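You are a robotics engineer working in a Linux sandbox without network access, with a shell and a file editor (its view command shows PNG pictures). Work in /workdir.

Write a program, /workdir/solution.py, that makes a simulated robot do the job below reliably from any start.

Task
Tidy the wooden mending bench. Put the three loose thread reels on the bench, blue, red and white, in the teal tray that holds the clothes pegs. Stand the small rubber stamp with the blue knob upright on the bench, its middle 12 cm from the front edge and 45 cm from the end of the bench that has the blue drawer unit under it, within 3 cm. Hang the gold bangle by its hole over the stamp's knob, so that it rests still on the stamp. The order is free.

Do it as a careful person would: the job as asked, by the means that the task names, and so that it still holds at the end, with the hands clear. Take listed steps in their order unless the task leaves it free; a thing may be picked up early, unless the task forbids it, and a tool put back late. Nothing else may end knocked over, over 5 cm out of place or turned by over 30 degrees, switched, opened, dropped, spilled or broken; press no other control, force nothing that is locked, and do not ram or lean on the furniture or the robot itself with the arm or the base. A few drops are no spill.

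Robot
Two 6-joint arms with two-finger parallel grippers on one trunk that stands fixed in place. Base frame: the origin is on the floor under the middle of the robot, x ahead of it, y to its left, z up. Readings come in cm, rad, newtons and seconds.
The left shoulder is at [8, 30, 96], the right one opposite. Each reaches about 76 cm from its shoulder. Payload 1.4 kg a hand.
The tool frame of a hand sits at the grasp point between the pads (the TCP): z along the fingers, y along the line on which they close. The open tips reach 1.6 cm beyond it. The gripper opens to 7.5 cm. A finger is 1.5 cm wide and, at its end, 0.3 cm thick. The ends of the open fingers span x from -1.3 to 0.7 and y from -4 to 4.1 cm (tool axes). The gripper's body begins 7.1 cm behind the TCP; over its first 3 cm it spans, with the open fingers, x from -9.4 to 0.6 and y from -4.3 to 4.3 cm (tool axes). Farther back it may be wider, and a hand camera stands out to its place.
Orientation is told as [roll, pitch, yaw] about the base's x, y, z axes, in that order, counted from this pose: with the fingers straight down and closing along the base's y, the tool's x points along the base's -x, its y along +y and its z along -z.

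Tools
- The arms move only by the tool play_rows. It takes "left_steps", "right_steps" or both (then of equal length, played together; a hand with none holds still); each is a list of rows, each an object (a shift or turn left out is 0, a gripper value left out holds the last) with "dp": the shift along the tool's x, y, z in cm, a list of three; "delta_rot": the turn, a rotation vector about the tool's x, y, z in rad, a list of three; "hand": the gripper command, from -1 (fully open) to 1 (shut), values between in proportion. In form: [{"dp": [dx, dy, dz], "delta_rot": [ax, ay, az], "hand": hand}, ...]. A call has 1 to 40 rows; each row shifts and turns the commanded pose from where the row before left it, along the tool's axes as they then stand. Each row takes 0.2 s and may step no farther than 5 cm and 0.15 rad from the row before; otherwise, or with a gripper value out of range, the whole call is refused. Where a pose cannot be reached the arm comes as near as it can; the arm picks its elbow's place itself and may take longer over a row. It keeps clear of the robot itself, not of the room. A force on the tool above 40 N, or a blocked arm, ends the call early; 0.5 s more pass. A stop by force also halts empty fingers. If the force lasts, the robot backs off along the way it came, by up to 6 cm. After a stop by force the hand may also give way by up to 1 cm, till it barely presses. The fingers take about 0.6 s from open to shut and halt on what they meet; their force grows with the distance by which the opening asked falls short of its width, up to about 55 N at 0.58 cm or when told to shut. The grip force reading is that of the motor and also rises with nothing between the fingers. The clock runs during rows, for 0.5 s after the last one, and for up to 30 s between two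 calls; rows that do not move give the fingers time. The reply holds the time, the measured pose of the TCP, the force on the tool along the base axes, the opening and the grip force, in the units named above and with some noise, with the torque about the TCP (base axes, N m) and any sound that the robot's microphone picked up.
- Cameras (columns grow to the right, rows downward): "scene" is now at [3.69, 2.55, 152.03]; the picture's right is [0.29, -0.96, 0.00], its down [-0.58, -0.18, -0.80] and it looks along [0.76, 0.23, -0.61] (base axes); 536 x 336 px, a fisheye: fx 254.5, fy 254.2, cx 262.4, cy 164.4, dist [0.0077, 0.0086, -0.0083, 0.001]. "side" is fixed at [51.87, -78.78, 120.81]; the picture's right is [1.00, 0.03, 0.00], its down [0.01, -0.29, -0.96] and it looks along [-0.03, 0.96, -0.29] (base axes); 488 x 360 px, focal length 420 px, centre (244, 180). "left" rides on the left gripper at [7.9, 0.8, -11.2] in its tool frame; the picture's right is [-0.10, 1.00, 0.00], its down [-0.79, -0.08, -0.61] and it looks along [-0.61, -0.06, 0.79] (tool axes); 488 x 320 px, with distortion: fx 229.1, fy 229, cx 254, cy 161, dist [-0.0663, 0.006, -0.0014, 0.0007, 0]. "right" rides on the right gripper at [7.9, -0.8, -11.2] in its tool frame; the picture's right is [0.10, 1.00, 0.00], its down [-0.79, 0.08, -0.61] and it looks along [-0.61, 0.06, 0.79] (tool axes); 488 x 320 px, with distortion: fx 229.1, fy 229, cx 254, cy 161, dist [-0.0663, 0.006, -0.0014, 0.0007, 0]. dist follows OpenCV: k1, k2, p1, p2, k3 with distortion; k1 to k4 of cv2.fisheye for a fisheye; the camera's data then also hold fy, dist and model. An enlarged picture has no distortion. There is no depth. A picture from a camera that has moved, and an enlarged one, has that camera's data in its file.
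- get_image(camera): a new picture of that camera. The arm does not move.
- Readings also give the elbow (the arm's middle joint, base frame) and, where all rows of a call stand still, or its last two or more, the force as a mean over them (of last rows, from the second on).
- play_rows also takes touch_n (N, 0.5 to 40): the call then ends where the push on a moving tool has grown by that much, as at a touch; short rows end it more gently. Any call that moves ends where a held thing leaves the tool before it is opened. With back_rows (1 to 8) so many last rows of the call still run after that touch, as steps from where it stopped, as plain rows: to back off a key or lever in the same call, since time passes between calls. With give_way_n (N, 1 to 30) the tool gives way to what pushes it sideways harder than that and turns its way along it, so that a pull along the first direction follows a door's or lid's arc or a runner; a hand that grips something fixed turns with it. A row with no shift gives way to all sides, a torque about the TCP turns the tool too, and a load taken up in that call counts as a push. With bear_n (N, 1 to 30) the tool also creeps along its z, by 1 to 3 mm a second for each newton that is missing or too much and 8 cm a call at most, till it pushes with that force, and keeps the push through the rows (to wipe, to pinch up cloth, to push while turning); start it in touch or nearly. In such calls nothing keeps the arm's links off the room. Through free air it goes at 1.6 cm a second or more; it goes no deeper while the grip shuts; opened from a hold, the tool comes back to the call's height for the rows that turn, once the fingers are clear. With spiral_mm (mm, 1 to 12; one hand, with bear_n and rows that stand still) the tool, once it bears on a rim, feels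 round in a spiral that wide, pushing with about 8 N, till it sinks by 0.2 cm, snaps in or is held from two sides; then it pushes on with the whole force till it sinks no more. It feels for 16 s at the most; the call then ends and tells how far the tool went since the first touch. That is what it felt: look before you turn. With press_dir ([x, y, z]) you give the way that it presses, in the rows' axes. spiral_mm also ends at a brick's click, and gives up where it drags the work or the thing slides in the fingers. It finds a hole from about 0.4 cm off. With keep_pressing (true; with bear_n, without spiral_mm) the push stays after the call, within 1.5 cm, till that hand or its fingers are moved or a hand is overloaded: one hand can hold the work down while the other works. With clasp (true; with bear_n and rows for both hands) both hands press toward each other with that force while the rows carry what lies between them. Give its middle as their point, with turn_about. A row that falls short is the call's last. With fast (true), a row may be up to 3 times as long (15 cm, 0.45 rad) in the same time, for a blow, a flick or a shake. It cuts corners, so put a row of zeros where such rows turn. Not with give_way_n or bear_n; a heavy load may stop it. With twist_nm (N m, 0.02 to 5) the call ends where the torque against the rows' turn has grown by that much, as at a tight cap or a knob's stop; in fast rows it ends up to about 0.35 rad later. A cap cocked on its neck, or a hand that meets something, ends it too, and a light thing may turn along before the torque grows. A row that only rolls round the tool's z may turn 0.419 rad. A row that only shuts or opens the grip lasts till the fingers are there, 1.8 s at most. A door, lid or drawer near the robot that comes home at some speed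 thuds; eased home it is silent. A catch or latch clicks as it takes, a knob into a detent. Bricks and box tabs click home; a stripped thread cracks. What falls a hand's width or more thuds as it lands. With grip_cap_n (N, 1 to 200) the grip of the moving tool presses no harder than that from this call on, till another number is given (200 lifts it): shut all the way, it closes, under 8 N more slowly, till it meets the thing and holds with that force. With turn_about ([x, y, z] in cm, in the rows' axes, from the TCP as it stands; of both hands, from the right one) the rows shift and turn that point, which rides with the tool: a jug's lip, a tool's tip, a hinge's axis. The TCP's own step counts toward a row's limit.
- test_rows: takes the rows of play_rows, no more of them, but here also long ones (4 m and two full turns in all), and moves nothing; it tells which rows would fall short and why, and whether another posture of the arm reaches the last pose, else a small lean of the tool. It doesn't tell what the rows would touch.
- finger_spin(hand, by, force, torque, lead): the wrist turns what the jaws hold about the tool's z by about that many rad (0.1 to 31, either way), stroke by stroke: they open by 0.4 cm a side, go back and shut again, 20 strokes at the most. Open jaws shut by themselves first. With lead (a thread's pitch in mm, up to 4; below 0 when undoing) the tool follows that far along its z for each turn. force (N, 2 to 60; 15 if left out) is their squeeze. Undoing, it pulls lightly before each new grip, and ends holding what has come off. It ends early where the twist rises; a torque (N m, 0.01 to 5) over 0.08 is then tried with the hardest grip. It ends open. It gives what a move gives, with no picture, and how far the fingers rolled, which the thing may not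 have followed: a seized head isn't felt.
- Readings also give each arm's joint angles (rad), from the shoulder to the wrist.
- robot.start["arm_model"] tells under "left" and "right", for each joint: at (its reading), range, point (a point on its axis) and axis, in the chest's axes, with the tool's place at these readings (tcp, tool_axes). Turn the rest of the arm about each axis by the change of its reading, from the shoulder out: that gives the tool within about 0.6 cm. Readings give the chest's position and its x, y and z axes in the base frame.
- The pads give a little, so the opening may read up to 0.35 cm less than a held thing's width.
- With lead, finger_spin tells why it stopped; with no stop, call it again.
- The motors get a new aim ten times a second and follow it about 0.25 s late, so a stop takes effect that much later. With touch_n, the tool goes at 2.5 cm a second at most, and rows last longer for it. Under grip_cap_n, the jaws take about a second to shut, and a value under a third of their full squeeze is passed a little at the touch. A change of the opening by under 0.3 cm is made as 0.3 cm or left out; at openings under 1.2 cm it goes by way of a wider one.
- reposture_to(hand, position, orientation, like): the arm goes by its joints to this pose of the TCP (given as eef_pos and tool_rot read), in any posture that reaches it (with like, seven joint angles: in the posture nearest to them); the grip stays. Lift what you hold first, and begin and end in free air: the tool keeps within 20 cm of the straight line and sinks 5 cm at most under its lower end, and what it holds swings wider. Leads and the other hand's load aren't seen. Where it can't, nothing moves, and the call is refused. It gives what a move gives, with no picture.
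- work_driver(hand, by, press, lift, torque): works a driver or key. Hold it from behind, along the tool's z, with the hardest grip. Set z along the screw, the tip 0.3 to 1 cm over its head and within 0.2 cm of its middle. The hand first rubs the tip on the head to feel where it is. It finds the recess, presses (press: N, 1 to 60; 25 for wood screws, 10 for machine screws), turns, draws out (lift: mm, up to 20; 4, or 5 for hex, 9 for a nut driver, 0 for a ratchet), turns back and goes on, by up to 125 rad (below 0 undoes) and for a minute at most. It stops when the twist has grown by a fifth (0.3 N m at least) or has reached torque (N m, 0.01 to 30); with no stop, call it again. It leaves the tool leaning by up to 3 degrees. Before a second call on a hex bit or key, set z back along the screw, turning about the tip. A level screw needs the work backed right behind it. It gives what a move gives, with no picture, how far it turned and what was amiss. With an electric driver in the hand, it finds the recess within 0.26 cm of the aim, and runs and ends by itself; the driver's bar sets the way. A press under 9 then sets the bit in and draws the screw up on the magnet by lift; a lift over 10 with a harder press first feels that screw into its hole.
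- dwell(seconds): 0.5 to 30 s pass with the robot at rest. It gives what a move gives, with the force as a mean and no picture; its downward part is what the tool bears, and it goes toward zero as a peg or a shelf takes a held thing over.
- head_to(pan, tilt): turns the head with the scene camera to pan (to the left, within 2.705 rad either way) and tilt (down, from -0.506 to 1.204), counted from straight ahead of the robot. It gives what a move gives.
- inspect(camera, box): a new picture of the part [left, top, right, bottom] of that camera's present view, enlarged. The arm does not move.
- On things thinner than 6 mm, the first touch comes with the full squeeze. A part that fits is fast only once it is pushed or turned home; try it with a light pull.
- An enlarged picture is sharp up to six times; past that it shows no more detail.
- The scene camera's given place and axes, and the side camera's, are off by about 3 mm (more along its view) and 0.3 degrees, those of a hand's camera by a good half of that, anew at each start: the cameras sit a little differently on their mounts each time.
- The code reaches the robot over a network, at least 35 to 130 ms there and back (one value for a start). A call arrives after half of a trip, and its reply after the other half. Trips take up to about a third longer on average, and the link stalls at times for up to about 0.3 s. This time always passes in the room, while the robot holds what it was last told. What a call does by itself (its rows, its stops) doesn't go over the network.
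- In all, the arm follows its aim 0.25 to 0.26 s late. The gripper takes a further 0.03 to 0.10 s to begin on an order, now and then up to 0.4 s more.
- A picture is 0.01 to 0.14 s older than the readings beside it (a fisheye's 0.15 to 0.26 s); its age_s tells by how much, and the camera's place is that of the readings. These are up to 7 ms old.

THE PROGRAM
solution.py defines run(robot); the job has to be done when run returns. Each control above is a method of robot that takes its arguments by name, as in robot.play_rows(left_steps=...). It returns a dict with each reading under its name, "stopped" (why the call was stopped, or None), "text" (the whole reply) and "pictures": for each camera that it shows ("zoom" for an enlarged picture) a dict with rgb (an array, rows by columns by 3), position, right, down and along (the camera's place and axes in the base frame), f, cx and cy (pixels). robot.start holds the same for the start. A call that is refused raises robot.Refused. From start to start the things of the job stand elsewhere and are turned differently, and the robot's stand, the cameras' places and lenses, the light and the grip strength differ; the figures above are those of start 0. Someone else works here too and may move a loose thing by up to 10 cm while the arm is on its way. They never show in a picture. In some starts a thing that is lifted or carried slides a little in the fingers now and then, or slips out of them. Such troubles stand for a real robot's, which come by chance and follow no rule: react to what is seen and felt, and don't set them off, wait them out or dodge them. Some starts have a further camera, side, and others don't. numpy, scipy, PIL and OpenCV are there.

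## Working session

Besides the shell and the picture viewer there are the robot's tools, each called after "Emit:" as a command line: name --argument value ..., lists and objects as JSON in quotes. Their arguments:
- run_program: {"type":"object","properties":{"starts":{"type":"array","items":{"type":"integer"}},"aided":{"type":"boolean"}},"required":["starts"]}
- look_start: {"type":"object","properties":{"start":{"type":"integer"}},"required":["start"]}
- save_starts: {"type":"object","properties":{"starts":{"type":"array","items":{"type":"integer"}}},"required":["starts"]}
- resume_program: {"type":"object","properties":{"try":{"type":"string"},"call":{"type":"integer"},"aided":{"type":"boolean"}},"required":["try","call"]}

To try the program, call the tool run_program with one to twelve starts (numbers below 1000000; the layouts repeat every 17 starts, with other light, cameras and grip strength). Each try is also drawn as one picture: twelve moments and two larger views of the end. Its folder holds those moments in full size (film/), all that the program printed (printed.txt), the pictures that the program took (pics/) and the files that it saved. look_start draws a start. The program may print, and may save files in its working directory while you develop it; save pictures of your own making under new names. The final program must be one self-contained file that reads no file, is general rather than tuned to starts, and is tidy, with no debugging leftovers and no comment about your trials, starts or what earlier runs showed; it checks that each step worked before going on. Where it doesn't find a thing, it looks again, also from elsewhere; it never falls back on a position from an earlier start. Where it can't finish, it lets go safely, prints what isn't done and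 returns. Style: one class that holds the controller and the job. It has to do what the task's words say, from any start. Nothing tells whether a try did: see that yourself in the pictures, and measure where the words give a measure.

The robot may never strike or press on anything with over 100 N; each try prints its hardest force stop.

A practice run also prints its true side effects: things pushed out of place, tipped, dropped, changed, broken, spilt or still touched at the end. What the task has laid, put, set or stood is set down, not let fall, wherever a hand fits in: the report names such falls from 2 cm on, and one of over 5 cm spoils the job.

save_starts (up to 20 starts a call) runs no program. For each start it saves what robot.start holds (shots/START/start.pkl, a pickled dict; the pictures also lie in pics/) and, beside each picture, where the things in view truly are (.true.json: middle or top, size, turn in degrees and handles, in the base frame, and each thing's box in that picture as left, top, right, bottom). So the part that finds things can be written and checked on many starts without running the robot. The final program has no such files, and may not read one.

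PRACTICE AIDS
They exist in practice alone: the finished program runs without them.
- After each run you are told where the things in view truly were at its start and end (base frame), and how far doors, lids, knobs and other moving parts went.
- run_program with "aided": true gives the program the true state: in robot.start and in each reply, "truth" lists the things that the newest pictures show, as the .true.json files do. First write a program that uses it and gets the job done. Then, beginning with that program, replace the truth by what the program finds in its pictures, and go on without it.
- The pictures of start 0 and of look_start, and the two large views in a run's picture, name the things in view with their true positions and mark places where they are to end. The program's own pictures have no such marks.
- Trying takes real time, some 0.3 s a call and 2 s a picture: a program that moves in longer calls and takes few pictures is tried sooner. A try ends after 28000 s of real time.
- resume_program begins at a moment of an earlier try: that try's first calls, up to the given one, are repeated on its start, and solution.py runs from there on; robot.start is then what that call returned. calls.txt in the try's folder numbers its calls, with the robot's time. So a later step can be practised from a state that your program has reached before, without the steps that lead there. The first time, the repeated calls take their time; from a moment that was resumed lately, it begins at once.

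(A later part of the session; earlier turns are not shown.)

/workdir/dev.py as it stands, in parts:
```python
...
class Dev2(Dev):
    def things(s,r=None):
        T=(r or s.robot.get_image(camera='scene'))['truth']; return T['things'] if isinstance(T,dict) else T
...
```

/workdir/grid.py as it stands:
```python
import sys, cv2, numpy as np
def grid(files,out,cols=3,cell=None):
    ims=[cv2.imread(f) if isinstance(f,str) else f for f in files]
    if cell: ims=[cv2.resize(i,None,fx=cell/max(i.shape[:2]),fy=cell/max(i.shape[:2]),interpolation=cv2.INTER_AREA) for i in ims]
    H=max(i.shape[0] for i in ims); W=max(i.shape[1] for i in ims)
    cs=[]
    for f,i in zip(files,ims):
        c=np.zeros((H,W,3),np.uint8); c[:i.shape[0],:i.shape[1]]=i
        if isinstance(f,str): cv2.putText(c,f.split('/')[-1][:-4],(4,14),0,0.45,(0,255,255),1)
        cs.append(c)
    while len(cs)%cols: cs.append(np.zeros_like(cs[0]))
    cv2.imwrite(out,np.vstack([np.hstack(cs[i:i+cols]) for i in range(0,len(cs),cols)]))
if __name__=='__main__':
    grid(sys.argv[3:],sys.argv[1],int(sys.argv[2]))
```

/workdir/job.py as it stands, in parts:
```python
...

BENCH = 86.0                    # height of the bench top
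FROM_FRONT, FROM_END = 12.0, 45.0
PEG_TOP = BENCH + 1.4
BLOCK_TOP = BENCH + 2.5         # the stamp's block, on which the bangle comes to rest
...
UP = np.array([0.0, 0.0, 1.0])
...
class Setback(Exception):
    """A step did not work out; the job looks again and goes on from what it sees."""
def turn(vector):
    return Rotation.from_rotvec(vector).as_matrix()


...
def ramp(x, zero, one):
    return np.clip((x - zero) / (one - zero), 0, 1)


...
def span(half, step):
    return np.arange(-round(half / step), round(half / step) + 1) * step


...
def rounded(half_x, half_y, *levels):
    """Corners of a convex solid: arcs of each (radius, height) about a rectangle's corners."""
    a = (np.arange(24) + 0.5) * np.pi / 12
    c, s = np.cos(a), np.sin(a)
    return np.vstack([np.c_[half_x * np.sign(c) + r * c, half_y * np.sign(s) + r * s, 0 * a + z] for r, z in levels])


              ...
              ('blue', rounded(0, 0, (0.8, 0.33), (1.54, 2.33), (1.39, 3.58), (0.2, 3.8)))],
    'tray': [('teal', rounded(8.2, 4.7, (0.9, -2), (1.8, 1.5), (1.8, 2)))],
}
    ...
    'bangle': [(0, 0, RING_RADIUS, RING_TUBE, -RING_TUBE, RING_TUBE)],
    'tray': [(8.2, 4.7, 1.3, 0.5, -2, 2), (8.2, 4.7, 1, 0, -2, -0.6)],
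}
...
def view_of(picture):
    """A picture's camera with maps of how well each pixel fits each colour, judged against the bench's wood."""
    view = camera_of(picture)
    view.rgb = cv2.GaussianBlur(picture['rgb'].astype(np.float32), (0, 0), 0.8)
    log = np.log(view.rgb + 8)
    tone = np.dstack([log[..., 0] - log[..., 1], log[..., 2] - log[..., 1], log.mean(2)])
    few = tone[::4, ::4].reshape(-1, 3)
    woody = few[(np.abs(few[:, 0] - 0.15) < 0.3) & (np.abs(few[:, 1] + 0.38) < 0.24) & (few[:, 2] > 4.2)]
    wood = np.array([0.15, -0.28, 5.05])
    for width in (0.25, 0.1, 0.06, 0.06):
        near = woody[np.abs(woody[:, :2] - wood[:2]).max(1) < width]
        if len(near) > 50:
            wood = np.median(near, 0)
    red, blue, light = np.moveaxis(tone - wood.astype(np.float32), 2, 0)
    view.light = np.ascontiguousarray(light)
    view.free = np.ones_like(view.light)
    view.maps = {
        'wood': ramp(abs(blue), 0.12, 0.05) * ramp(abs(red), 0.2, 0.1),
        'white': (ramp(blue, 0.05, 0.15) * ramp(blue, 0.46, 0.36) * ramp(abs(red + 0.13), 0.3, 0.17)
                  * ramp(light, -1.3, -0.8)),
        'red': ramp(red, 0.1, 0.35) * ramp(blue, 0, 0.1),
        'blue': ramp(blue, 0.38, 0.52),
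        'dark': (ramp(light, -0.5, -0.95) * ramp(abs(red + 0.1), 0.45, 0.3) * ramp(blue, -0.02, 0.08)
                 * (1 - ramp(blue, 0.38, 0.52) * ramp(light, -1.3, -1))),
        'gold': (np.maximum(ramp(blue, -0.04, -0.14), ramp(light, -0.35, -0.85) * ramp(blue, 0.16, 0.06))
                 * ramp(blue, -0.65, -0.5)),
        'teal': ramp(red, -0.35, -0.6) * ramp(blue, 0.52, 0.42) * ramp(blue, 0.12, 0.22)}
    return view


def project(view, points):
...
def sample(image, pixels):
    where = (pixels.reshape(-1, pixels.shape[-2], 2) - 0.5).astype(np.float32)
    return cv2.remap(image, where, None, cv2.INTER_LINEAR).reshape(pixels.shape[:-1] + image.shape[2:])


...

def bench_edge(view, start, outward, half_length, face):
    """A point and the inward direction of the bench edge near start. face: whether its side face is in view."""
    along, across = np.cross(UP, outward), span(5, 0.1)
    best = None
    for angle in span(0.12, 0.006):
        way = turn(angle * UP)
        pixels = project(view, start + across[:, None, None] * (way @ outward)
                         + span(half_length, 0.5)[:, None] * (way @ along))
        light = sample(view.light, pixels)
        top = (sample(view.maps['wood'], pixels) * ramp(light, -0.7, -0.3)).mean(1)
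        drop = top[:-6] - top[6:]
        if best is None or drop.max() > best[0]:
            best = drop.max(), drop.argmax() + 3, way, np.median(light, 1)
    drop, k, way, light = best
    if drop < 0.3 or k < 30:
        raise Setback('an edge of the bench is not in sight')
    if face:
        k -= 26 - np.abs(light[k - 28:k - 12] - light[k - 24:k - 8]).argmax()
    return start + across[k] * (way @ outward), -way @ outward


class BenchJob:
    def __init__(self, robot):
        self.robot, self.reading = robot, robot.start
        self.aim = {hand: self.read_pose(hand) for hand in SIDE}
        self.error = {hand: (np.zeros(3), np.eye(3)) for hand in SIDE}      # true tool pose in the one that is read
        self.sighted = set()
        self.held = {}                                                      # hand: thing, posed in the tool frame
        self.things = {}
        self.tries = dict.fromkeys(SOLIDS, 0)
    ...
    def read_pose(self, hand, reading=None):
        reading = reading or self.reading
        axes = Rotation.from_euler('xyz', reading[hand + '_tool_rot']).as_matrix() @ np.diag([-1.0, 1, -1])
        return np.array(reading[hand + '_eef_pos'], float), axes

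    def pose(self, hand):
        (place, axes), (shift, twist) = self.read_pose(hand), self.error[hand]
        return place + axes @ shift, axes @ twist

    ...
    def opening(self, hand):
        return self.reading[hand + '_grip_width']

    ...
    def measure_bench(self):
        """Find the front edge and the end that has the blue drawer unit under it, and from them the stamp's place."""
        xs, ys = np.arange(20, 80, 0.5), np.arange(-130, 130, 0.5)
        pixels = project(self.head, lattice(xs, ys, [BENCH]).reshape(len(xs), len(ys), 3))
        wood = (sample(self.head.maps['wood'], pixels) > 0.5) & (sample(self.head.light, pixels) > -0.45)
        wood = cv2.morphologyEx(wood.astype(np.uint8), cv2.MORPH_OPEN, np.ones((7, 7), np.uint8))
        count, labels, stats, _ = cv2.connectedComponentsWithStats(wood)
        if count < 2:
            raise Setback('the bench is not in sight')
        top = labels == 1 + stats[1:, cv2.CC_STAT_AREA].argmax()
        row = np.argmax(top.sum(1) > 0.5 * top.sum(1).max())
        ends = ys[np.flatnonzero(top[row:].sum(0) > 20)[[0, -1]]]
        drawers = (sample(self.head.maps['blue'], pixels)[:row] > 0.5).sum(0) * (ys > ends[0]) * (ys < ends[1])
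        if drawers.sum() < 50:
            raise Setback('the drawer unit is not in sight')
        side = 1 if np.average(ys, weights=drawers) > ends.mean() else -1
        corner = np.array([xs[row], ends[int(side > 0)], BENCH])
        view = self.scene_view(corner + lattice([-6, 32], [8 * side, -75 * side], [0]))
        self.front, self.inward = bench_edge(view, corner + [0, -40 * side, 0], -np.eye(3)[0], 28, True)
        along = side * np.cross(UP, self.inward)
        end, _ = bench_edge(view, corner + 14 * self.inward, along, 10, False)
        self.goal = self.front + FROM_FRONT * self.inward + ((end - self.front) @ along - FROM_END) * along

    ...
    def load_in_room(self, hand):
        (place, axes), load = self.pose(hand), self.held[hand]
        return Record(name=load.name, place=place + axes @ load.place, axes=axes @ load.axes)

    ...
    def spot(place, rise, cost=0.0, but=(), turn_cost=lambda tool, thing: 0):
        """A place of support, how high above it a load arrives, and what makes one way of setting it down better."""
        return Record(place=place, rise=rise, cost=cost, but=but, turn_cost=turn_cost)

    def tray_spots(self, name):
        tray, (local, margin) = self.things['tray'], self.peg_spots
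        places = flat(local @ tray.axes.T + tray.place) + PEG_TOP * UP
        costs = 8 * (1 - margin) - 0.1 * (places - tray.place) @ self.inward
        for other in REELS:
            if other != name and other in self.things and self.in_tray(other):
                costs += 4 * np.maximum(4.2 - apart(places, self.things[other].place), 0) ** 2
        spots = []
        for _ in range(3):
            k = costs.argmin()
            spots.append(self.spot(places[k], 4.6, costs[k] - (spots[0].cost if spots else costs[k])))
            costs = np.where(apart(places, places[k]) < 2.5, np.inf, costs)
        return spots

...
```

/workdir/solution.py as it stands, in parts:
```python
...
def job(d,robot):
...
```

View /workdir/v/a.png

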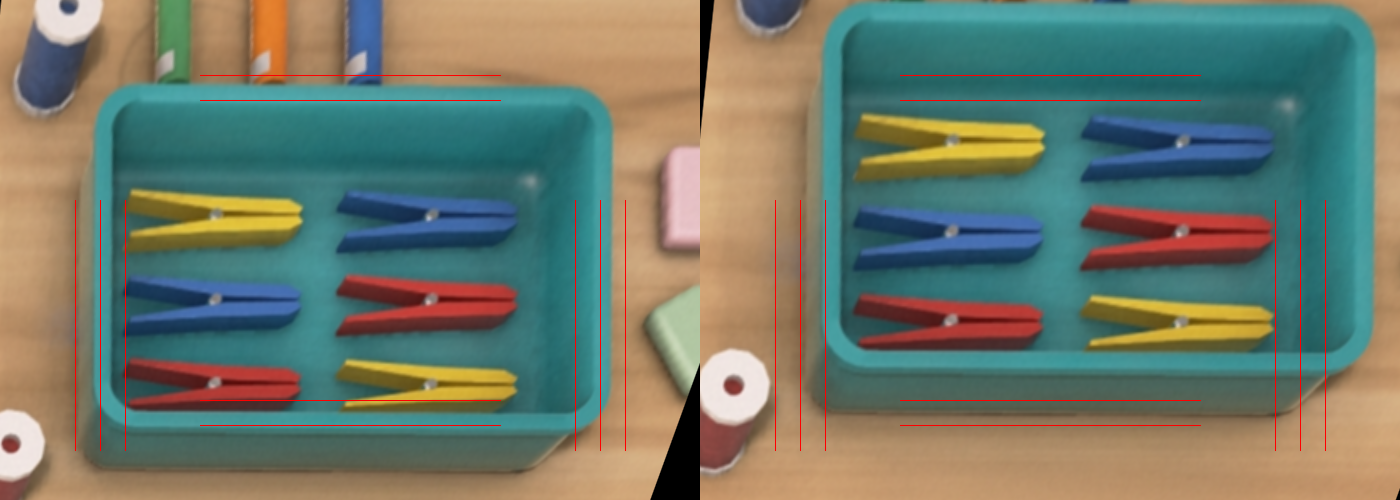

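```bash
cd /workdir && python - <<'E'
s=open('job.py').read()
s=s.replace("'tray': [('teal', rounded(8.2, 4.7, (0.9, -2), (1.8, 1.5), (1.8, 2)))],","'tray': [('teal', rounded(8.6, 5.1, (1.2, -2), (1.4, -1.7), (1.4, 1.4))),\n             ('teal', rounded(8.6, 5.1, (1.75, 1.4), (1.75, 1.75)))],")
s=s.replace("'tray': [(8.2, 4.7, 1.3, 0.5, -2, 2), (8.2, 4.7, 1, 0, -2, -0.6)],","'tray': [(8.6, 5.1, 1.35, 0.4, -2, 2), (8.6, 5.1, 1, 0, -2, -0.6)],")
s=s.replace("'teal': ramp(red, -0.35, -0.6) * ramp(blue, 0.52, 0.42) * ramp(blue, 0.12, 0.22)}","'teal': ramp(red, -0.27, -0.5) * ramp(blue, 0.52, 0.42) * ramp(blue, 0.05, 0.13)}")
s=s.replace("BENCH = 86.0                    # height of the bench top\n","BENCH = 86.0                    # height of the bench top\nBENCH_FACE = 3.3                # its thickness\n")
a=s.index("def bench_edge("); b=s.index("class BenchJob")
s=s[:a]+'''def bench_edge(view, start, outward, half_length):
    """A point on the edge of the bench top near start, and the direction from it into the bench."""
    along, across = np.cross(UP, outward), span(5, 0.1)
    found = []
    for way in (turn(angle * UP) for angle in span(0.12, 0.006)):
        pixels = project(view, start + across[:, None, None] * (way @ outward)
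                         + span(half_length, 0.5)[:, None] * (way @ along))
        wood = (sample(view.maps['wood'], pixels) * ramp(sample(view.light, pixels), -0.7, -0.3)).mean(1)
        drop = wood[:-6] - wood[6:]
        found.append((drop.max(), start + across[drop.argmax() + 3] * (way @ outward), -way @ outward))
    drop, point, inward = max(found, key=lambda edge: edge[0])
    if drop < 0.3:
        raise Setback('an edge of the bench is not in sight')
    face = max((point - view.position) @ inward, 0) * BENCH_FACE / (view.position[2] - BENCH)
    return point + face * inward, inward        # where the side face shows, the wood seems to reach farther out


'''+s[b:]
s=s.replace("-np.eye(3)[0], 28, True)","-np.eye(3)[0], 28)").replace("along, 10, False)","along, 10)")
s=s.replace("""        spots = []
        for _ in range(3):
            k = costs.argmin()
            spots.append(self.spot(places[k], 4.6, costs[k] - (spots[0].cost if spots else costs[k])))
""","""        spots, costs = [], costs - costs.min()
        for _ in range(3):
            k = costs.argmin()
            spots.append(self.spot(places[k], 4.6, costs[k]))
""")
open('job.py','w').write(s)
E
cat > hook.py <<'E'
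# development only: logs calls, pictures and fits
import numpy as np, pickle, time, traceback, cv2
def install(G):
    J=G['BenchJob']; log=open('log.txt','w'); fits=[]; state={'pic':None,'n':0}
    np.set_printoptions(precision=2,suppress=True,linewidth=220)
    def say(*a): print(*a,file=log,flush=True)
    def wrap(name,after):
        f=getattr(J,name)
        def g(self,*a,**k):
            try: r=f(self,*a,**k)
            except G['Setback'] as e: say('  !!',name,e); raise
            after(self,r,*a,**k); return r
        setattr(J,name,g)
    def played(s,r,hand,aims,step,**k):
        p,R=s.read_pose(hand); R_=s.reading
        extra=[x for x in R_['text'].split('\n') if not x.startswith((hand[:0]+'left_','right_','che','head','clock','stops so far'))]
        say('    play#%d'%state['n'],hand[0],'true',s.pose(hand)[0],'lag',s.aim[hand][0]-p,'F',R_[hand+'_force'],'w',R_[hand+'_grip_width'],extra or '')
    wrap('play',played)
    wrap('set_opening',lambda s,r,hand,w,*a,**k:say('   open#%d'%state['n'],hand[0],round(w,2),'->',s.opening(hand),s.reading[hand+'_grasp_force'],s.pose(hand)[0],s.reading['stopped'] or ''))
    deg=lambda R:np.degrees(G['turn_of'](R))
    wrap('sight',lambda s,r,hand,*a,**k:say('   error',hand[0],s.error[hand][0],deg(s.error[hand][1])))
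    wrap('check_load',lambda s,r,hand,*a,**k:hand in s.held and say('   load',s.held[hand].place,'up',s.load_in_room(hand).axes[:,2]))
    wrap('survey',lambda s,r,*a,**k:say('  survey#%d'%state['n'],' '.join(f"{n[:4]}{t.place}{t.score:.2f}{'' if G['upright'](t) else 'L'}" if n in r else f'{n[:4]}?' for n,t in s.things.items())))
    wrap('measure_bench',lambda s,r:say('goal',s.goal,s.inward))
    wrap('plan',lambda s,g,t,sp:say('PLAN#%d'%state['n'],t.name,t.place,g and (g.hand,round(float(g.total),1),'z',g.axes[:,2],g.place)))
    wrap('drop_pose',lambda s,d,*a:say('   drop',d.spot.place,d.place,d.axes[:,2],round(float(d.cost),1)))
    for n in('move','travel','pick','put'): wrap(n,lambda *a,**k:None)
    vo=G['view_of']
    def view_of(p):
        v=vo(p); v.raw=p['rgb']; v.n=state['n']; return v
    G['view_of']=view_of
    def draw(v,t,txt,size=220):
        u=G['project'](v,G['outline'](v,t.name,t.place,t.axes)[0]); k=size/max(np.ptp(u,axis=0)*1.45); o=(u.min(0)+u.max(0))/2-size/2/k
        raw=(v.raw[:,:,::-1]*(.7+.3*v.free[...,None])).astype(np.uint8)
        im=cv2.warpAffine(raw,np.array([[k,0,-k*(o[0]-.5)-.5],[0,k,-k*(o[1]-.5)-.5]]),(size,size),flags=cv2.INTER_CUBIC)
        for q in (u-o)*k: cv2.circle(im,tuple(np.floor(q).astype(int)),1,(0,255,0),-1)
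        cv2.putText(im,f'{v.n} {txt} {t.score:.2f}',(2,12),0,.42,(0,255,255),1); return im
    fn=J.fit_near
    def fit_near(view,thing,*a,**k):
        t=fn(view,thing,*a,**k); say('   fit#%d'%view.n,t.name,'%.2f'%t.score,'off',t.place-thing.place,'rot',deg(t.axes@thing.axes.T)); fits.append((view.n,draw(view,t,t.name[:5]))); return t
    J.fit_near=staticmethod(fit_near)
    class Spy:
        def __init__(s,r): s._r=r; s.calls=[]
        def __getattr__(s,n):
            f=getattr(s._r,n)
            if not callable(f) or n=='Refused': return f
            def g(**k):
                r=f(**k); state['n']+=1; s.calls.append((n,k,r)); return r
            return g
    def run(robot):
        spy=Spy(robot); t0=time.time()
        try: J(spy).run()
        except Exception: say(traceback.format_exc()); print(traceback.format_exc()[-600:])
        say('real %.0fs calls %d'%(time.time()-t0,state['n'])); pickle.dump(fits,open('fits.pkl','wb')); pickle.dump((robot.start,spy.calls),open('calls.pkl','wb'))
    G['run']=run
E
cat > mk.sh <<'E'
cp job.py solution.py; printf "\nimport sys; sys.path.insert(0,'/workdir'); import hook; hook.install(globals())\n" >> solution.py
E
cat > fits.py <<'E'
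import sys,pickle
from grid import grid
F=pickle.load(open(sys.argv[1]+'/fits.pkl','rb')); lo,hi=(int(sys.argv[2]),int(sys.argv[3])) if len(sys.argv)>2 else (0,1e9)
grid([im for n,im in F if lo<=n<=hi],'v/a.png',8,190 if len(F)>24 and len(sys.argv)<3 else None)
E
sh mk.sh; python t3.py 2>&1 | sed 's/np.float64//g' | grep -v plan | cut -c1-110
```

```text
1 goal err [ 0.65 -0.26 -0.  ] [ 1.   -0.01  0.  ] 0.1s
  survey 3.1s
   [('tray', 0.52, [0.84, -1.0]), ('stamp', 0.74, [0.75, -0.32]), ('bangl', 0.73, [0.77, -0.25]), ('blue ', 0.
   spots [[3.4, 6.3, 0.0], [-0.3, -1.8, 0.0], [3.3, -1.8, 0.0]] 0.6
2 goal err [-0.08 -0.46 -0.  ] [ 1.   -0.01  0.  ] 0.1s
  survey 3.1s
   [('tray', 0.49, [0.1, -0.73]), ('stamp', 0.62, [-0.3, -0.15]), ('bangl', 0.65, [-0.11, -0.23]), ('blue ', 0
   spots [[-0.3, -1.8, 0.0], [3.3, -1.8, 0.0], [3.3, 6.3, 0.1]] 0.59
4 goal err [-0.27  0.22 -0.  ] [ 1.   -0.01  0.  ] 0.1s
  survey 3.2s
   [('tray', 0.55, [0.02, 0.14]), ('stamp', 0.6, [-0.36, 0.4]), ('bangl', 0.68, [-0.2, 0.41]), ('blue ', 0.57,
   spots [[3.3, 6.3, 0.0], [3.3, -2.1, 0.1], [-0.3, -2.1, 0.3]] 0.58
5 goal err [-0.51 -0.4  -0.  ] [1. 0. 0.] 0.1s
  survey 3.1s
   [('tray', 0.57, [-0.31, -0.04]), ('stamp', 0.62, [-0.72, 0.07]), ('bangl', 0.72, [-0.57, -0.03]), ('blue ',
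   spots [[3.3, -2.1, 0.0], [3.3, 6.3, 0.1], [-0.3, -2.1, 0.3]] 0.57
6 goal err [ 0.02 -1.1  -0.  ] [1. 0. 0.] 0.1s
  survey 3.0s
   [('tray', 0.63, [0.34, -0.7]), ('stamp', 0.7, [0.0, -0.58]), ('bangl', 0.69, [0.16, -0.62]), ('blue ', 0.6,
   spots [[3.3, -2.4, 0.0], [3.3, 6.3, 0.1], [-0.3, 6.3, 0.5]] 0.58
9 goal err [ 0.34  0.   -0.  ] [1. 0. 0.] 0.1s
  survey 3.0s
   [('tray', 0.57, [0.82, -0.02]), ('stamp', 0.67, [0.34, 0.23]), ('bangl', 0.61, [0.39, 0.18]), ('blue ', 0.6
   spots [[3.3, 6.3, 0.0], [3.3, -2.1, 0.1], [-0.3, -2.1, 0.3]] 0.6
```

Emit:
run_program --starts '[6,0]'

```text
start 6: the program ran to its end; ended at 286 s after 232 calls; force stops 0; side effects: none; picture: runs/009_start6/film.png
truly, at the start (base frame, cm): thread reel middle [46.4, -1.4, 88.0], turned 73.0 degrees; teal peg tray top [50.0, -17.0, 86.4], turned -90.0 degrees; thread reel middle [39.4, 13.8, 88.0], turned -87.0 degrees; thread reel middle [58.1, -3.8, 88.0], turned -100.0 degrees; self-inking stamp middle [58.7, 12.0, 89.8], turned 179.0 degrees; mending bench top [58.0, -23.0, 86.0], turned -180.0 degrees; bangle middle [50.6, 21.5, 86.5], turned 120.0 degrees; denim pocket middle [51.7, 36.7, 86.1], its own corners [[59.1, 44.0, 86.1], [45.4, 44.4, 86.1], [44.6, 29.7, 86.1], [58.4, 29.3, 86.1]], 100% lying open; peg jaw middle [46.1, -21.8, 86.9], turned to -0.0 degrees (shut 0.0, open 20.0); clothes peg middle [47.1, -21.5, 86.9], turned -90.0 degrees; soap end middle [49.0, -33.0, 86.5], turned -150.0 degrees; peg jaw middle [49.6, -21.8, 86.9], turned to -0.0 degrees (shut 0.0, open 20.0); clothes peg middle [50.6, -21.5, 86.9], turned -90.0 degrees; peg jaw middle [46.1, -12.8, 86.9], turned to -0.0 degrees (shut 0.0, open 20.0); peg tray middle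 [50.0, -17.0, 88.0], turned -90.0 degrees; clothes peg middle [47.1, -12.5, 86.9], turned -90.0 degrees
truly, at the end (base frame, cm): thread reel middle [53.4, -18.3, 89.4], turned 46.0 degrees; teal peg tray top [50.0, -16.5, 86.4], turned -89.0 degrees; thread reel middle [53.6, -9.3, 89.4], turned -122.0 degrees; thread reel middle [58.1, -3.8, 88.0], turned -100.0 degrees; self-inking stamp middle [48.9, 9.0, 89.8], turned -128.0 degrees; mending bench top [58.0, -23.0, 86.0], turned -180.0 degrees; bangle middle [49.1, 9.0, 88.9], turned 96.0 degrees; soap end middle [49.0, -39.0, 86.5], turned -90.0 degrees; soap end middle [49.0, -33.0, 86.5], turned -150.0 degrees; peg jaw middle [46.2, -21.5, 86.9], turned to -0.0 degrees (shut 0.0, open 20.0); soap end middle [55.0, -39.0, 86.5], turned -120.0 degrees; clothes peg middle [47.2, -21.2, 86.9], turned -89.0 degrees; denim pocket middle [51.7, 36.7, 86.1], its own corners [[59.1, 44.0, 86.1], [45.4, 44.4, 86.1], [44.6, 29.7, 86.1], [58.4, 29.3, 86.1]], 100% lying open; soap end middle [55.0, -33.0, 86.5], turned -180.0 degrees; peg jaw middle [49.7, -21.4, 86.9], turned to -0.0 degrees (shut 0.0, open 20.0); clothes peg middle [50.7, -21.1, 86.9], turned -89.0 degrees
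truly, parts that move: peg jaw turns from 0 (shut) to 20 (open) degrees: -0 at the start, -0 to -0 on the way, -0 at the end; peg jaw turns from 0 (shut) to 20 (open) degrees: -0 at the start, -0 to -0 on the way, -0 at the end; peg jaw turns from 0 (shut) to 20 (open) degrees: -0 at the start, -0 to -0 on the way, -0 at the end; peg jaw turns from 0 (shut) to 20 (open) degrees: -0 at the start, -0 to -0 on the way, -0 at the end; peg jaw turns from 0 (shut) to 20 (open) degrees: -0 at the start, -0 to -0 on the way, -0 at the end; peg jaw turns from 0 (shut) to 20 (open) degrees: -0 at the start, -0 to -0 on the way, -0 at the end; peg jaw turns from 0 (shut) to 20 (open) degrees: -0 at the start, -0 to -0 on the way, -0 at the end; peg jaw turns from 0 (shut) to 20 (open) degrees: -0 at the start, -0 to -0 on the way, -0 at the end
setback: the blue reel is not where it was
setback: the blue reel is not where it was
setback: the blue reel is not where it was
setback: the blue reel is not where it was
setback: the blue reel is not where it was
setback: the blue reel is not where it was
left: ['blue reel']

start 0: the program ran to its end; ended at 215 s after 191 calls; force stops 0; side effects: none; picture: runs/009_start0/film.png
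truly, at the start (base frame, cm): thread reel middle [50.3, -4.7, 88.0], turned 132.0 degrees; teal peg tray top [50.0, -22.0, 86.4], turned -90.0 degrees; thread reel middle [41.7, 3.0, 88.0], turned -177.0 degrees; thread reel middle [44.1, -6.6, 88.0], turned -163.0 degrees; self-inking stamp middle [61.1, 2.3, 89.8], turned 129.0 degrees; mending bench top [58.0, -28.0, 86.0], turned -180.0 degrees; bangle middle [47.4, 18.5, 86.5], turned -154.0 degrees; denim pocket middle [51.7, 31.7, 86.1], its own corners [[59.1, 39.0, 86.1], [45.4, 39.4, 86.1], [44.6, 24.7, 86.1], [58.4, 24.3, 86.1]], 100% lying open; peg jaw middle [46.1, -26.8, 86.9], turned to -0.0 degrees (shut 0.0, open 20.0); clothes peg middle [47.1, -26.5, 86.9], turned -90.0 degrees; peg jaw middle [49.6, -26.8, 86.9], turned to -0.0 degrees (shut 0.0, open 20.0); peg jaw middle [46.1, -17.8, 86.9], turned to -0.0 degrees (shut 0.0, open 20.0); soap end middle [49.0, -38.0, 86.5], turned -150.0 degrees; clothes peg middle [50.6, -26.5, 86.9], turned -90.0 degrees; clothes peg middle [47.1, -17.5, 86.9], turned -90.0 degrees; peg tray middle [50.0, -22.0, 88.0], turned -90.0 degrees
truly, at the end (base frame, cm): thread reel middle [47.8, -26.9, 88.5], turned 102.0 degrees; teal peg tray top [50.0, -22.0, 86.4], turned -90.0 degrees; thread reel middle [53.4, -23.9, 89.4], turned 150.0 degrees; thread reel middle [53.4, -15.9, 89.4], turned -178.0 degrees; self-inking stamp middle [49.6, 5.3, 89.8], turned 80.0 degrees; mending bench top [58.0, -28.0, 86.0], turned -180.0 degrees; bangle middle [49.5, 5.5, 88.9], turned -153.0 degrees; soap end middle [49.0, -44.0, 86.5], turned -90.0 degrees; soap end middle [49.0, -38.0, 86.5], turned -150.0 degrees; peg jaw middle [45.9, -26.8, 86.9], turned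 to -0.0 degrees (shut 0.0, open 20.0); clothes peg middle [46.9, -26.5, 86.9], turned -91.0 degrees; denim pocket middle [51.7, 31.7, 86.1], its own corners [[59.1, 39.0, 86.1], [45.4, 39.4, 86.1], [44.6, 24.7, 86.1], [58.4, 24.3, 86.1]], 100% lying open; peg jaw middle [49.8, -26.8, 86.9], turned to -0.0 degrees (shut 0.0, open 20.0); soap end middle [55.0, -44.0, 86.5], turned -120.0 degrees; clothes peg middle [50.8, -26.5, 86.9], turned -90.0 degrees; soap end middle [55.0, -38.0, 86.5], turned -180.0 degrees
truly, parts that move: peg jaw turns from 0 (shut) to 20 (open) degrees: -0 at the start, -0 to -0 on the way, -0 at the end; peg jaw turns from 0 (shut) to 20 (open) degrees: -0 at the start, -0 to -0 on the way, -0 at the end; peg jaw turns from 0 (shut) to 20 (open) degrees: -0 at the start, -0 to -0 on the way, -0 at the end; peg jaw turns from 0 (shut) to 20 (open) degrees: -0 at the start, -0 to -0 on the way, -0 at the end; peg jaw turns from 0 (shut) to 20 (open) degrees: -0 at the start, -0 to -0 on the way, -0 at the end; peg jaw turns from 0 (shut) to 20 (open) degrees: -0 at the start, -0 to -0 on the way, -0 at the end; peg jaw turns from 0 (shut) to 20 (open) degrees: -0 at the start, -0 to -0 on the way, -0 at the end; peg jaw turns from 0 (shut) to 20 (open) degrees: -0 at the start, -0 to -0 on the way, -0 at the end
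left: []
```

```bash
cd /workdir && sed -n '1,/PLAN.*blue/p' runs/009_start6/log.txt | cut -c1-170 | head -90; echo ......; sed -n '/PLAN.*blue/,$p' runs/009_start6/log.txt | cut -c1-170 | head -14; tail -1 runs/009_start6/log.txt; python fits.py runs/009_start6
```

```text
    play#1 l true [ 25.16  43.93 104.91] lag [-0.16  0.07  0.09] F [1.1, 1.3, -0.7] w 7.5 ["left joints allow a turn about the tool's z of: [2.094, -2.269]"]
    play#2 r true [ 25.09 -44.06 104.65] lag [-0.09  0.06  0.35] F [0.8, 0.1, -1.6] w 7.5 ["right joints allow a turn about the tool's z of: [2.269, -2.094]"]
goal [50.02  8.8  86.  ] [1. 0. 0.]
  survey#7 tray[ 50.38 -17.7   88.  ]0.67 stam[58.69 11.42 89.8 ]0.72 bang[50.51 20.81 86.5 ]0.67 blue[58.21 -4.42 88.  ]0.62 red [39.56 13.28 88.  ]0.51 whit[46.51 -1.93
PLAN#8 red reel [39.56 13.28 88.  ] ('right', 3.6, 'z', array([ 0.32,  0.41, -0.85]), array([39.43, 13.11, 88.87]))
    play#9 r true [32.72  4.13 97.66] lag [-0.03  0.29 -0.16] F [-3.4, -3.7, -1.2] w 7.5 ["right joints allow a turn about the tool's z of: [2.094, -2.094]"]
   open#10 r 4.75 -> 4.71 0.1 [32.62  4.25 97.61] 
  survey#11 tray? stam? bang[50.58 20.81 86.5 ]0.68 blue? red [39.6 13.3 88. ]0.49 whit?
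   fit#12 red reel 0.65 off [-1.2   3.1   2.15] rot [ 6.17 -1.17 -0.83]
   error r [ 1.46 -1.63  0.17] [4.22 5.04 1.79]
    play#13 r true [38.6  11.91 93.51] lag [-0.1   0.02 -0.52] F [1.4, 0.5, 1.3] w 4.71 ["right joints allow a turn about the tool's z of: [2.094, -2.094]"]
   fit#14 red reel 0.61 off [-0.6   0.42  0.24] rot [ 0.93 -0.23  0.66]
   error r [ 1.56 -2.31  0.35] [4.88 5.43 1.81]
    play#15 r true [38.52 11.8  92.32] lag [-0.12  0.12  0.18] F [4.0, 5.8, 1.3] w 4.71 ["right joints allow a turn about the tool's z of: [2.094, -2.094]"]
    play#16 r true [38.44 11.88 92.75] lag [-0.06  0.15  0.45] F [-1.2, -2.2, -2.6] w 4.71 ["right joints allow a turn about the tool's z of: [2.094, -2.094]"]
    play#17 r true [39.24 12.9  89.96] lag [ 0.17  0.34 -0.17] F [-3.4, -4.8, -0.3] w 4.71 ["right joints allow a turn about the tool's z of: [2.094, -2.094]"]
   fit#18 red reel 0.71 off [-0.12  0.08 -0.02] rot [ 0.44 -0.54 -0.12]
   error r [ 1.53 -2.45  0.33] [4.93 5.68 1.89]
    play#19 r true [39.69 13.38 89.51] lag [-0.09  0.07 -0.81] F [2.3, 2.7, 2.5] w 4.71 ["right joints allow a turn about the tool's z of: [2.094, -2.094]"]
    play#20 r true [39.42 13.03 88.16] lag [-0.09  0.06 -0.08] F [1.3, 1.5, 1.1] w 4.71 ["right joints allow a turn about the tool's z of: [2.094, -2.094]"]
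    play#21 r true [39.42 12.94 88.48] lag [-0.09  0.22  0.41] F [-1.6, -2.6, -1.2] w 4.71 ["right joints allow a turn about the tool's z of: [2.094, -2.094]"]
   open#22 r 0 -> 2.57 17.2 [39.29 12.97 88.48] 
    play#23 r true [39.15 12.75 89.84] lag [0.12 0.19 1.26] F [-0.6, 0.3, -1.5] w 2.57 ["right joints allow a turn about the tool's z of: [2.094, -2.094]"]
    play#24 r true [39.47 13.12 91.43] lag [-0.07  0.04  0.52] F [-0.8, -1.1, -2.2] w 2.57 ["right joints allow a turn about the tool's z of: [2.094, -2.094]"]
   fit#25 red reel 0.80 off [-0.01  0.08 -0.08] rot [-1.61 -0.47  0.18]
   load [-0.11  0.04  0.72] up [-0.01  0.02  1.  ]
   drop [ 53.68 -11.4   87.4 ] [ 53.26 -11.63  89.96] [ 0.48  0.22 -0.85] 2.1
    play#26 r true [ 53.3  -11.58  95.16] lag [-0.02 -0.05 -0.6 ] F [2.2, 0.6, 1.9] w 2.57 ["right joints allow a turn about the tool's z of: [2.094, -2.094]"]
  survey#27 tray[ 50.38 -17.68  88.  ]0.61 stam[58.7  11.42 89.8 ]0.71 bang[50.52 20.81 86.5 ]0.68 blue[58.21 -4.41 88.  ]0.61 red ? whit[46.53 -1.93 88.  ]0.67
   fit#28 red reel 0.74 off [-0.18 -0.06 -0.09] rot [ 0.02 -0.75  0.26]
   load [0.1  0.05 0.7 ] up [-0.03 -0.    1.  ]
   drop [ 53.68 -11.4   87.4 ] [ 53.45 -11.56  90.05] [ 0.47  0.22 -0.86] 2.3
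    play#29 r true [ 53.24 -11.64  94.25] lag [ 0.21  0.07 -0.19] F [-5.9, -1.8, -1.5] w 2.57 ["right joints allow a turn about the tool's z of: [2.094, -2.094]"]
    play#30 r true [ 53.56 -11.49  94.9 ] lag [ 0.12 -0.01 -0.25] F [-5.3, -1.3, -2.6] w 2.57 ["right joints allow a turn about the tool's z of: [2.094, -2.094]"]
    play#31 r true [ 53.43 -11.55  94.62] lag [ 0.02 -0.02 -0.21] F [-1.0, -0.9, 0.8] w 2.57 ["right joints allow a turn about the tool's z of: [2.094, -2.094]"]
   fit#32 red reel 0.73 off [0.13 0.04 0.2 ] rot [ 0.13 -0.23  0.31]
   load [-0.12  0.04  0.6 ] up [-0.01  0.    1.  ]
   drop [ 53.68 -11.4   87.4 ] [ 53.32 -11.6   89.85] [ 0.46  0.22 -0.86] 2.4
    play#33 r true [ 53.25 -11.57  91.73] lag [ 0.08 -0.05 -0.58] F [-4.0, -1.1, -0.4] w 2.57 ["right joints allow a turn about the tool's z of: [2.094, -2.094]"]
    play#34 r true [ 53.27 -11.59  91.28] lag [ 0.14 -0.07 -0.5 ] F [-3.2, -1.1, 0.3] w 2.57 ["right joints allow a turn about the tool's z of: [2.094, -2.094]"]
    play#35 r true [ 53.49 -11.54  90.95] lag [-0.02 -0.13 -0.89] F [-0.6, 0.0, 1.8] w 2.57 ["right joints allow a turn about the tool's z of: [2.094, -2.094]"]
    play#36 r true [ 53.3  -11.64  90.26] lag [ 0.   -0.09 -0.59] F [-0.9, -0.5, -0.5] w 2.57 ["right joints allow a turn about the tool's z of: [2.094, -2.094]"]
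    play#37 r true [ 53.13 -11.63  90.47] lag [0.18 0.02 0.1 ] F [-3.9, -2.0, -2.0] w 2.57 ["right joints allow a turn about the tool's z of: [2.094, -2.094]"]
    play#38 r true [ 53.4  -11.57  90.99] lag [ 0.1  -0.01 -0.33] F [-7.1, -2.3, -1.1] w 2.57 ["right joints allow a turn about the tool's z of: [2.094, -2.094]"]
    play#39 r true [ 53.29 -11.58  90.05] lag [ 0.03 -0.03 -0.62] F [0.6, 1.0, 0.9] w 2.54 ["right joints allow a turn about the tool's z of: [2.094, -2.094]"]
    play#40 r true [ 53.38 -11.6   89.92] lag [-0.02 -0.03 -0.78] F [-0.6, 0.9, 2.3] w 2.54 ["right joints allow a turn about the tool's z of: [2.094, -2.094]"]
   open#41 r 4.15 -> 4.12 0.2 [ 53.4  -11.58  89.85] 
    play#42 r true [ 53.2  -11.61  91.01] lag [ 0.14 -0.03  0.65] F [-0.4, 0.4, -1.7] w 4.12 ["right joints allow a turn about the tool's z of: [2.094, -2.094]"]
    play#43 r true [ 53.43 -11.56  91.84] lag [ 0.1  -0.03  0.47] F [-1.4, -0.4, -1.9] w 4.12 ["right joints allow a turn about the tool's z of: [2.094, -2.094]"]
    play#44 r true [ 53.33 -11.56  94.3 ] lag [ 0.05 -0.06  1.04] F [-0.3, -0.3, -2.2] w 4.12 ["right joints allow a turn about the tool's z of: [2.094, -2.094]"]
PLAN#44 white reel [46.53 -1.93 88.  ] ('right', 3.1, 'z', array([ 0.43,  0.3 , -0.85]), array([46.35, -2.05, 88.87]))
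    play#45 r true [37.21 -8.12 97.23] lag [ 0.09 -0.2   0.28] F [3.6, 2.1, 0.7] w 4.12 ["right joints allow a turn about the tool's z of: [2.094, -2.094]"]
   open#46 r 4.75 -> 4.74 0.1 [37.26 -8.1  97.21] 
  survey#47 tray? stam[58.72 11.42 89.8 ]0.72 bang[50.58 20.81 86.5 ]0.68 blue[58.23 -4.41 88.  ]0.56 red ? whit[46.38 -1.91 88.  ]0.62
   fit#48 white reel 0.63 off [ 0.02 -1.54 -0.16] rot [-0.17 -0.88  0.32]
   error r [ 0.81 -1.53  0.79] [3.72 5.33 1.59]
    play#49 r true [45.   -2.6  93.62] lag [ 0.14 -0.28 -0.63] F [-0.5, 0.2, 1.5] w 4.74 ["right joints allow a turn about the tool's z of: [2.094, -2.094]"]
   fit#50 white reel 0.60 off [ 0.07  0.21 -0.01] rot [ 0.39 -0.38 -0.39]
   error r [ 0.92 -1.64  0.67] [3.84 5.62 1.59]
    play#51 r true [45.1  -2.93 93.06] lag [ 0.16 -0.25 -0.7 ] F [-0.1, 1.2, 2.9] w 4.74 ["right joints allow a turn about the tool's z of: [2.094, -2.094]"]
    play#52 r true [46.27 -2.09 89.14] lag [ 0.24  0.04 -0.07] F [-3.4, -2.6, 0.6] w 4.74 ["right joints allow a turn about the tool's z of: [2.094, -2.094]"]
    play#53 r true [46.42 -1.88 89.68] lag [ 0.18 -0.13  0.08] F [-3.0, -1.2, -1.4] w 4.74 ["right joints allow a turn about the tool's z of: [2.094, -2.094]"]
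   fit#54 white reel 0.65 off [-0.04  0.21  0.01] rot [-0.32  0.36  0.16]
   error r [ 0.99 -1.83  0.61] [3.97 5.47 1.64]
    play#55 r true [46.43 -1.93 89.42] lag [-0.07 -0.11 -0.56] F [-0.9, -0.3, 1.4] w 4.74 ["right joints allow a turn about the tool's z of: [2.094, -2.094]"]
    play#56 r true [46.28 -2.01 88.84] lag [ 0.01 -0.15 -0.54] F [1.0, 0.9, 1.2] w 4.74 ["right joints allow a turn about the tool's z of: [2.094, -2.094]"]
   open#57 r 0 -> 2.57 16.0 [46.34 -2.01 88.8 ] 
    play#58 r true [46.09 -2.11 90.09] lag [0.23 0.09 0.92] F [-0.6, -0.7, -2.4] w 2.57 ["right joints allow a turn about the tool's z of: [2.094, -2.094]"]
    play#59 r true [46.39 -1.92 91.22] lag [ 0.17 -0.01  0.69] F [-1.3, -2.0, -0.9] w 2.57 ["right joints allow a turn about the tool's z of: [2.094, -2.094]"]
   fit#60 white reel 0.63 off [-0.08  0.16 -0.03] rot [-2.99 -1.57 -0.15]
   load [0.24 0.13 0.83] up [-0.01  0.06  1.  ]
   drop [ 53.67 -20.09  87.4 ] [ 53.48 -20.32  90.21] [ 0.51  0.18 -0.84] 1.4
    play#61 r true [ 53.37 -20.15  95.  ] lag [ 0.11 -0.17 -0.18] F [-5.1, -0.9, -1.9] w 2.48 ["right joints allow a turn about the tool's z of: [2.094, -2.094]"]
  survey#62 tray[ 50.43 -17.29  88.  ]0.63 stam[58.71 11.42 89.8 ]0.71 bang[50.54 20.81 86.5 ]0.67 blue[58.21 -4.42 88.  ]0.61 red [53.6  -9.83 89.47]0.68 whit?
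   drop [ 53.81 -19.57  87.4 ] [ 53.62 -19.81  90.21] [ 0.51  0.18 -0.84] 1.4
    play#63 r true [ 53.48 -19.85  95.04] lag [ 0.14  0.04 -0.22] F [-4.4, -0.6, -1.0] w 2.48 ["right joints allow a turn about the tool's z of: [2.094, -2.094]"]
  survey#64 tray[ 50.38 -17.27  88.  ]0.64 stam[58.7  11.42 89.8 ]0.71 bang[50.6  20.79 86.5 ]0.68 blue[58.2  -4.42 88.  ]0.61 red [53.61 -9.81 89.47]0.68 whit?
   fit#65 white reel 0.56 off [ 0.3   0.06 -0.12] rot [-0.44  0.29 -0.22]
   load [0.04 0.11 1.1 ] up [-0.    0.01  1.  ]
   drop [ 53.81 -19.57  87.4 ] [ 53.31 -19.88  90.33] [ 0.51  0.19 -0.84] 1.4
   fit#66 white reel 0.52 off [ 0.01  0.01 -0.  ] rot [-0.24  0.09 -0.38]
   load [0.03 0.12 1.11] up [-0.    0.02  1.  ]
   drop [ 53.81 -19.57  87.4 ] [ 53.3  -19.9   90.33] [ 0.51  0.19 -0.84] 1.4
    play#67 r true [ 53.19 -19.82  91.91] lag [ 0.11 -0.09 -0.28] F [-1.5, 0.4, 0.7] w 2.48 ["right joints allow a turn about the tool's z of: [2.094, -2.094]"]
    play#68 r true [ 53.37 -19.88  91.41] lag [ 0.05 -0.1  -0.65] F [-0.7, 0.7, 2.6] w 2.48 ["right joints allow a turn about the tool's z of: [2.094, -2.094]"]
    play#69 r true [ 53.26 -19.97  90.97] lag [ 0.04 -0.04 -0.57] F [0.3, 0.8, 1.5] w 2.48 ["right joints allow a turn about the tool's z of: [2.094, -2.094]"]
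    play#70 r true [ 53.31 -19.88  90.26] lag [ 0.04 -0.03 -0.59] F [-0.4, 0.3, 1.1] w 2.48 ["right joints allow a turn about the tool's z of: [2.094, -2.094]"]
   open#71 r 4.15 -> 4.19 0.0 [ 53.28 -19.87  90.24] 
    play#72 r true [ 53.06 -19.82  91.21] lag [ 0.26 -0.09  0.84] F [-1.1, 0.4, -1.6] w 4.19 ["right joints allow a turn about the tool's z of: [2.094, -2.094]"]
    play#73 r true [ 53.35 -19.84  92.23] lag [ 0.17 -0.12  0.65] F [0.2, -0.4, -2.5] w 4.19 ["right joints allow a turn about the tool's z of: [2.094, -2.094]"]
......
PLAN#74 blue reel [58.2  -4.42 88.  ] ('right', 4.2, 'z', array([ 0.41,  0.32, -0.85]), array([58.04, -4.55, 88.87]))
    play#75 r true [ 49.48 -11.37  96.97] lag [-0.19  0.1   0.53] F [1.3, 0.1, -1.3] w 4.19 ["right joints allow a turn about the tool's z of: [2.269, -1.745]"]
   open#76 r 4.75 -> 4.8 0.1 [ 49.24 -11.45  96.88] 
  survey#77 tray[ 50.48 -17.27  88.  ]0.60 stam[58.69 11.42 89.8 ]0.72 bang[50.55 20.8  86.5 ]0.69 blue[58.2  -4.41 88.  ]0.61 red [53.63 -9.92 89.47]0.68 whit?
   fit#78 blue reel 0.47 off [ 1.2  -0.34 -0.34] rot [ 0.25 -1.99 -0.34]
   error r [ 1.18 -1.04 -0.13] [2.92 6.22 1.63]
    play#79 r true [56.76 -5.54 92.21] lag [0.08 0.07 0.8 ] F [7.9, 4.3, 1.1] w 4.8 ["right joints allow a turn about the tool's z of: [2.269, -1.745]"]
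   fit#80 blue reel 0.30 off [-0.43  0.17  0.6 ] rot [-0.03  0.16 -0.26]
  !! sight the blue reel is not where it was
  !! pick the blue reel is not where it was
    play#81 r true [ 24.76 -44.07 104.71] lag [0.23 0.07 0.3 ] F [0.7, 0.7, -1.9] w 4.8 ["right joints allow a turn about the tool's z of: [2.443, -1.92]"]
  survey#85 tray[ 50.37 -17.26  88.  ]0.66 stam[58.69 11.42 89.8 ]0.72 bang[50.62 20.79 86.5 ]0.68 blue[58.21 -4.42 88.  ]0.61 red [53.59 -9.84 89.47]0.67 whit[ 53.58 -18
PLAN#85 blue reel [58.21 -4.42 88.  ] ('right', 4.2, 'z', array([ 0.41,  0.32, -0.85]), array([58.04, -4.55, 88.87]))
    play#86 r true [ 49.29 -11.47  97.64] lag [ 0.02  0.21 -0.14] F [-8.9, -3.2, -3.7] w 4.8 ["right joints allow a turn about the tool's z of: [2.269, -1.745]"]
real 442s calls 232
```

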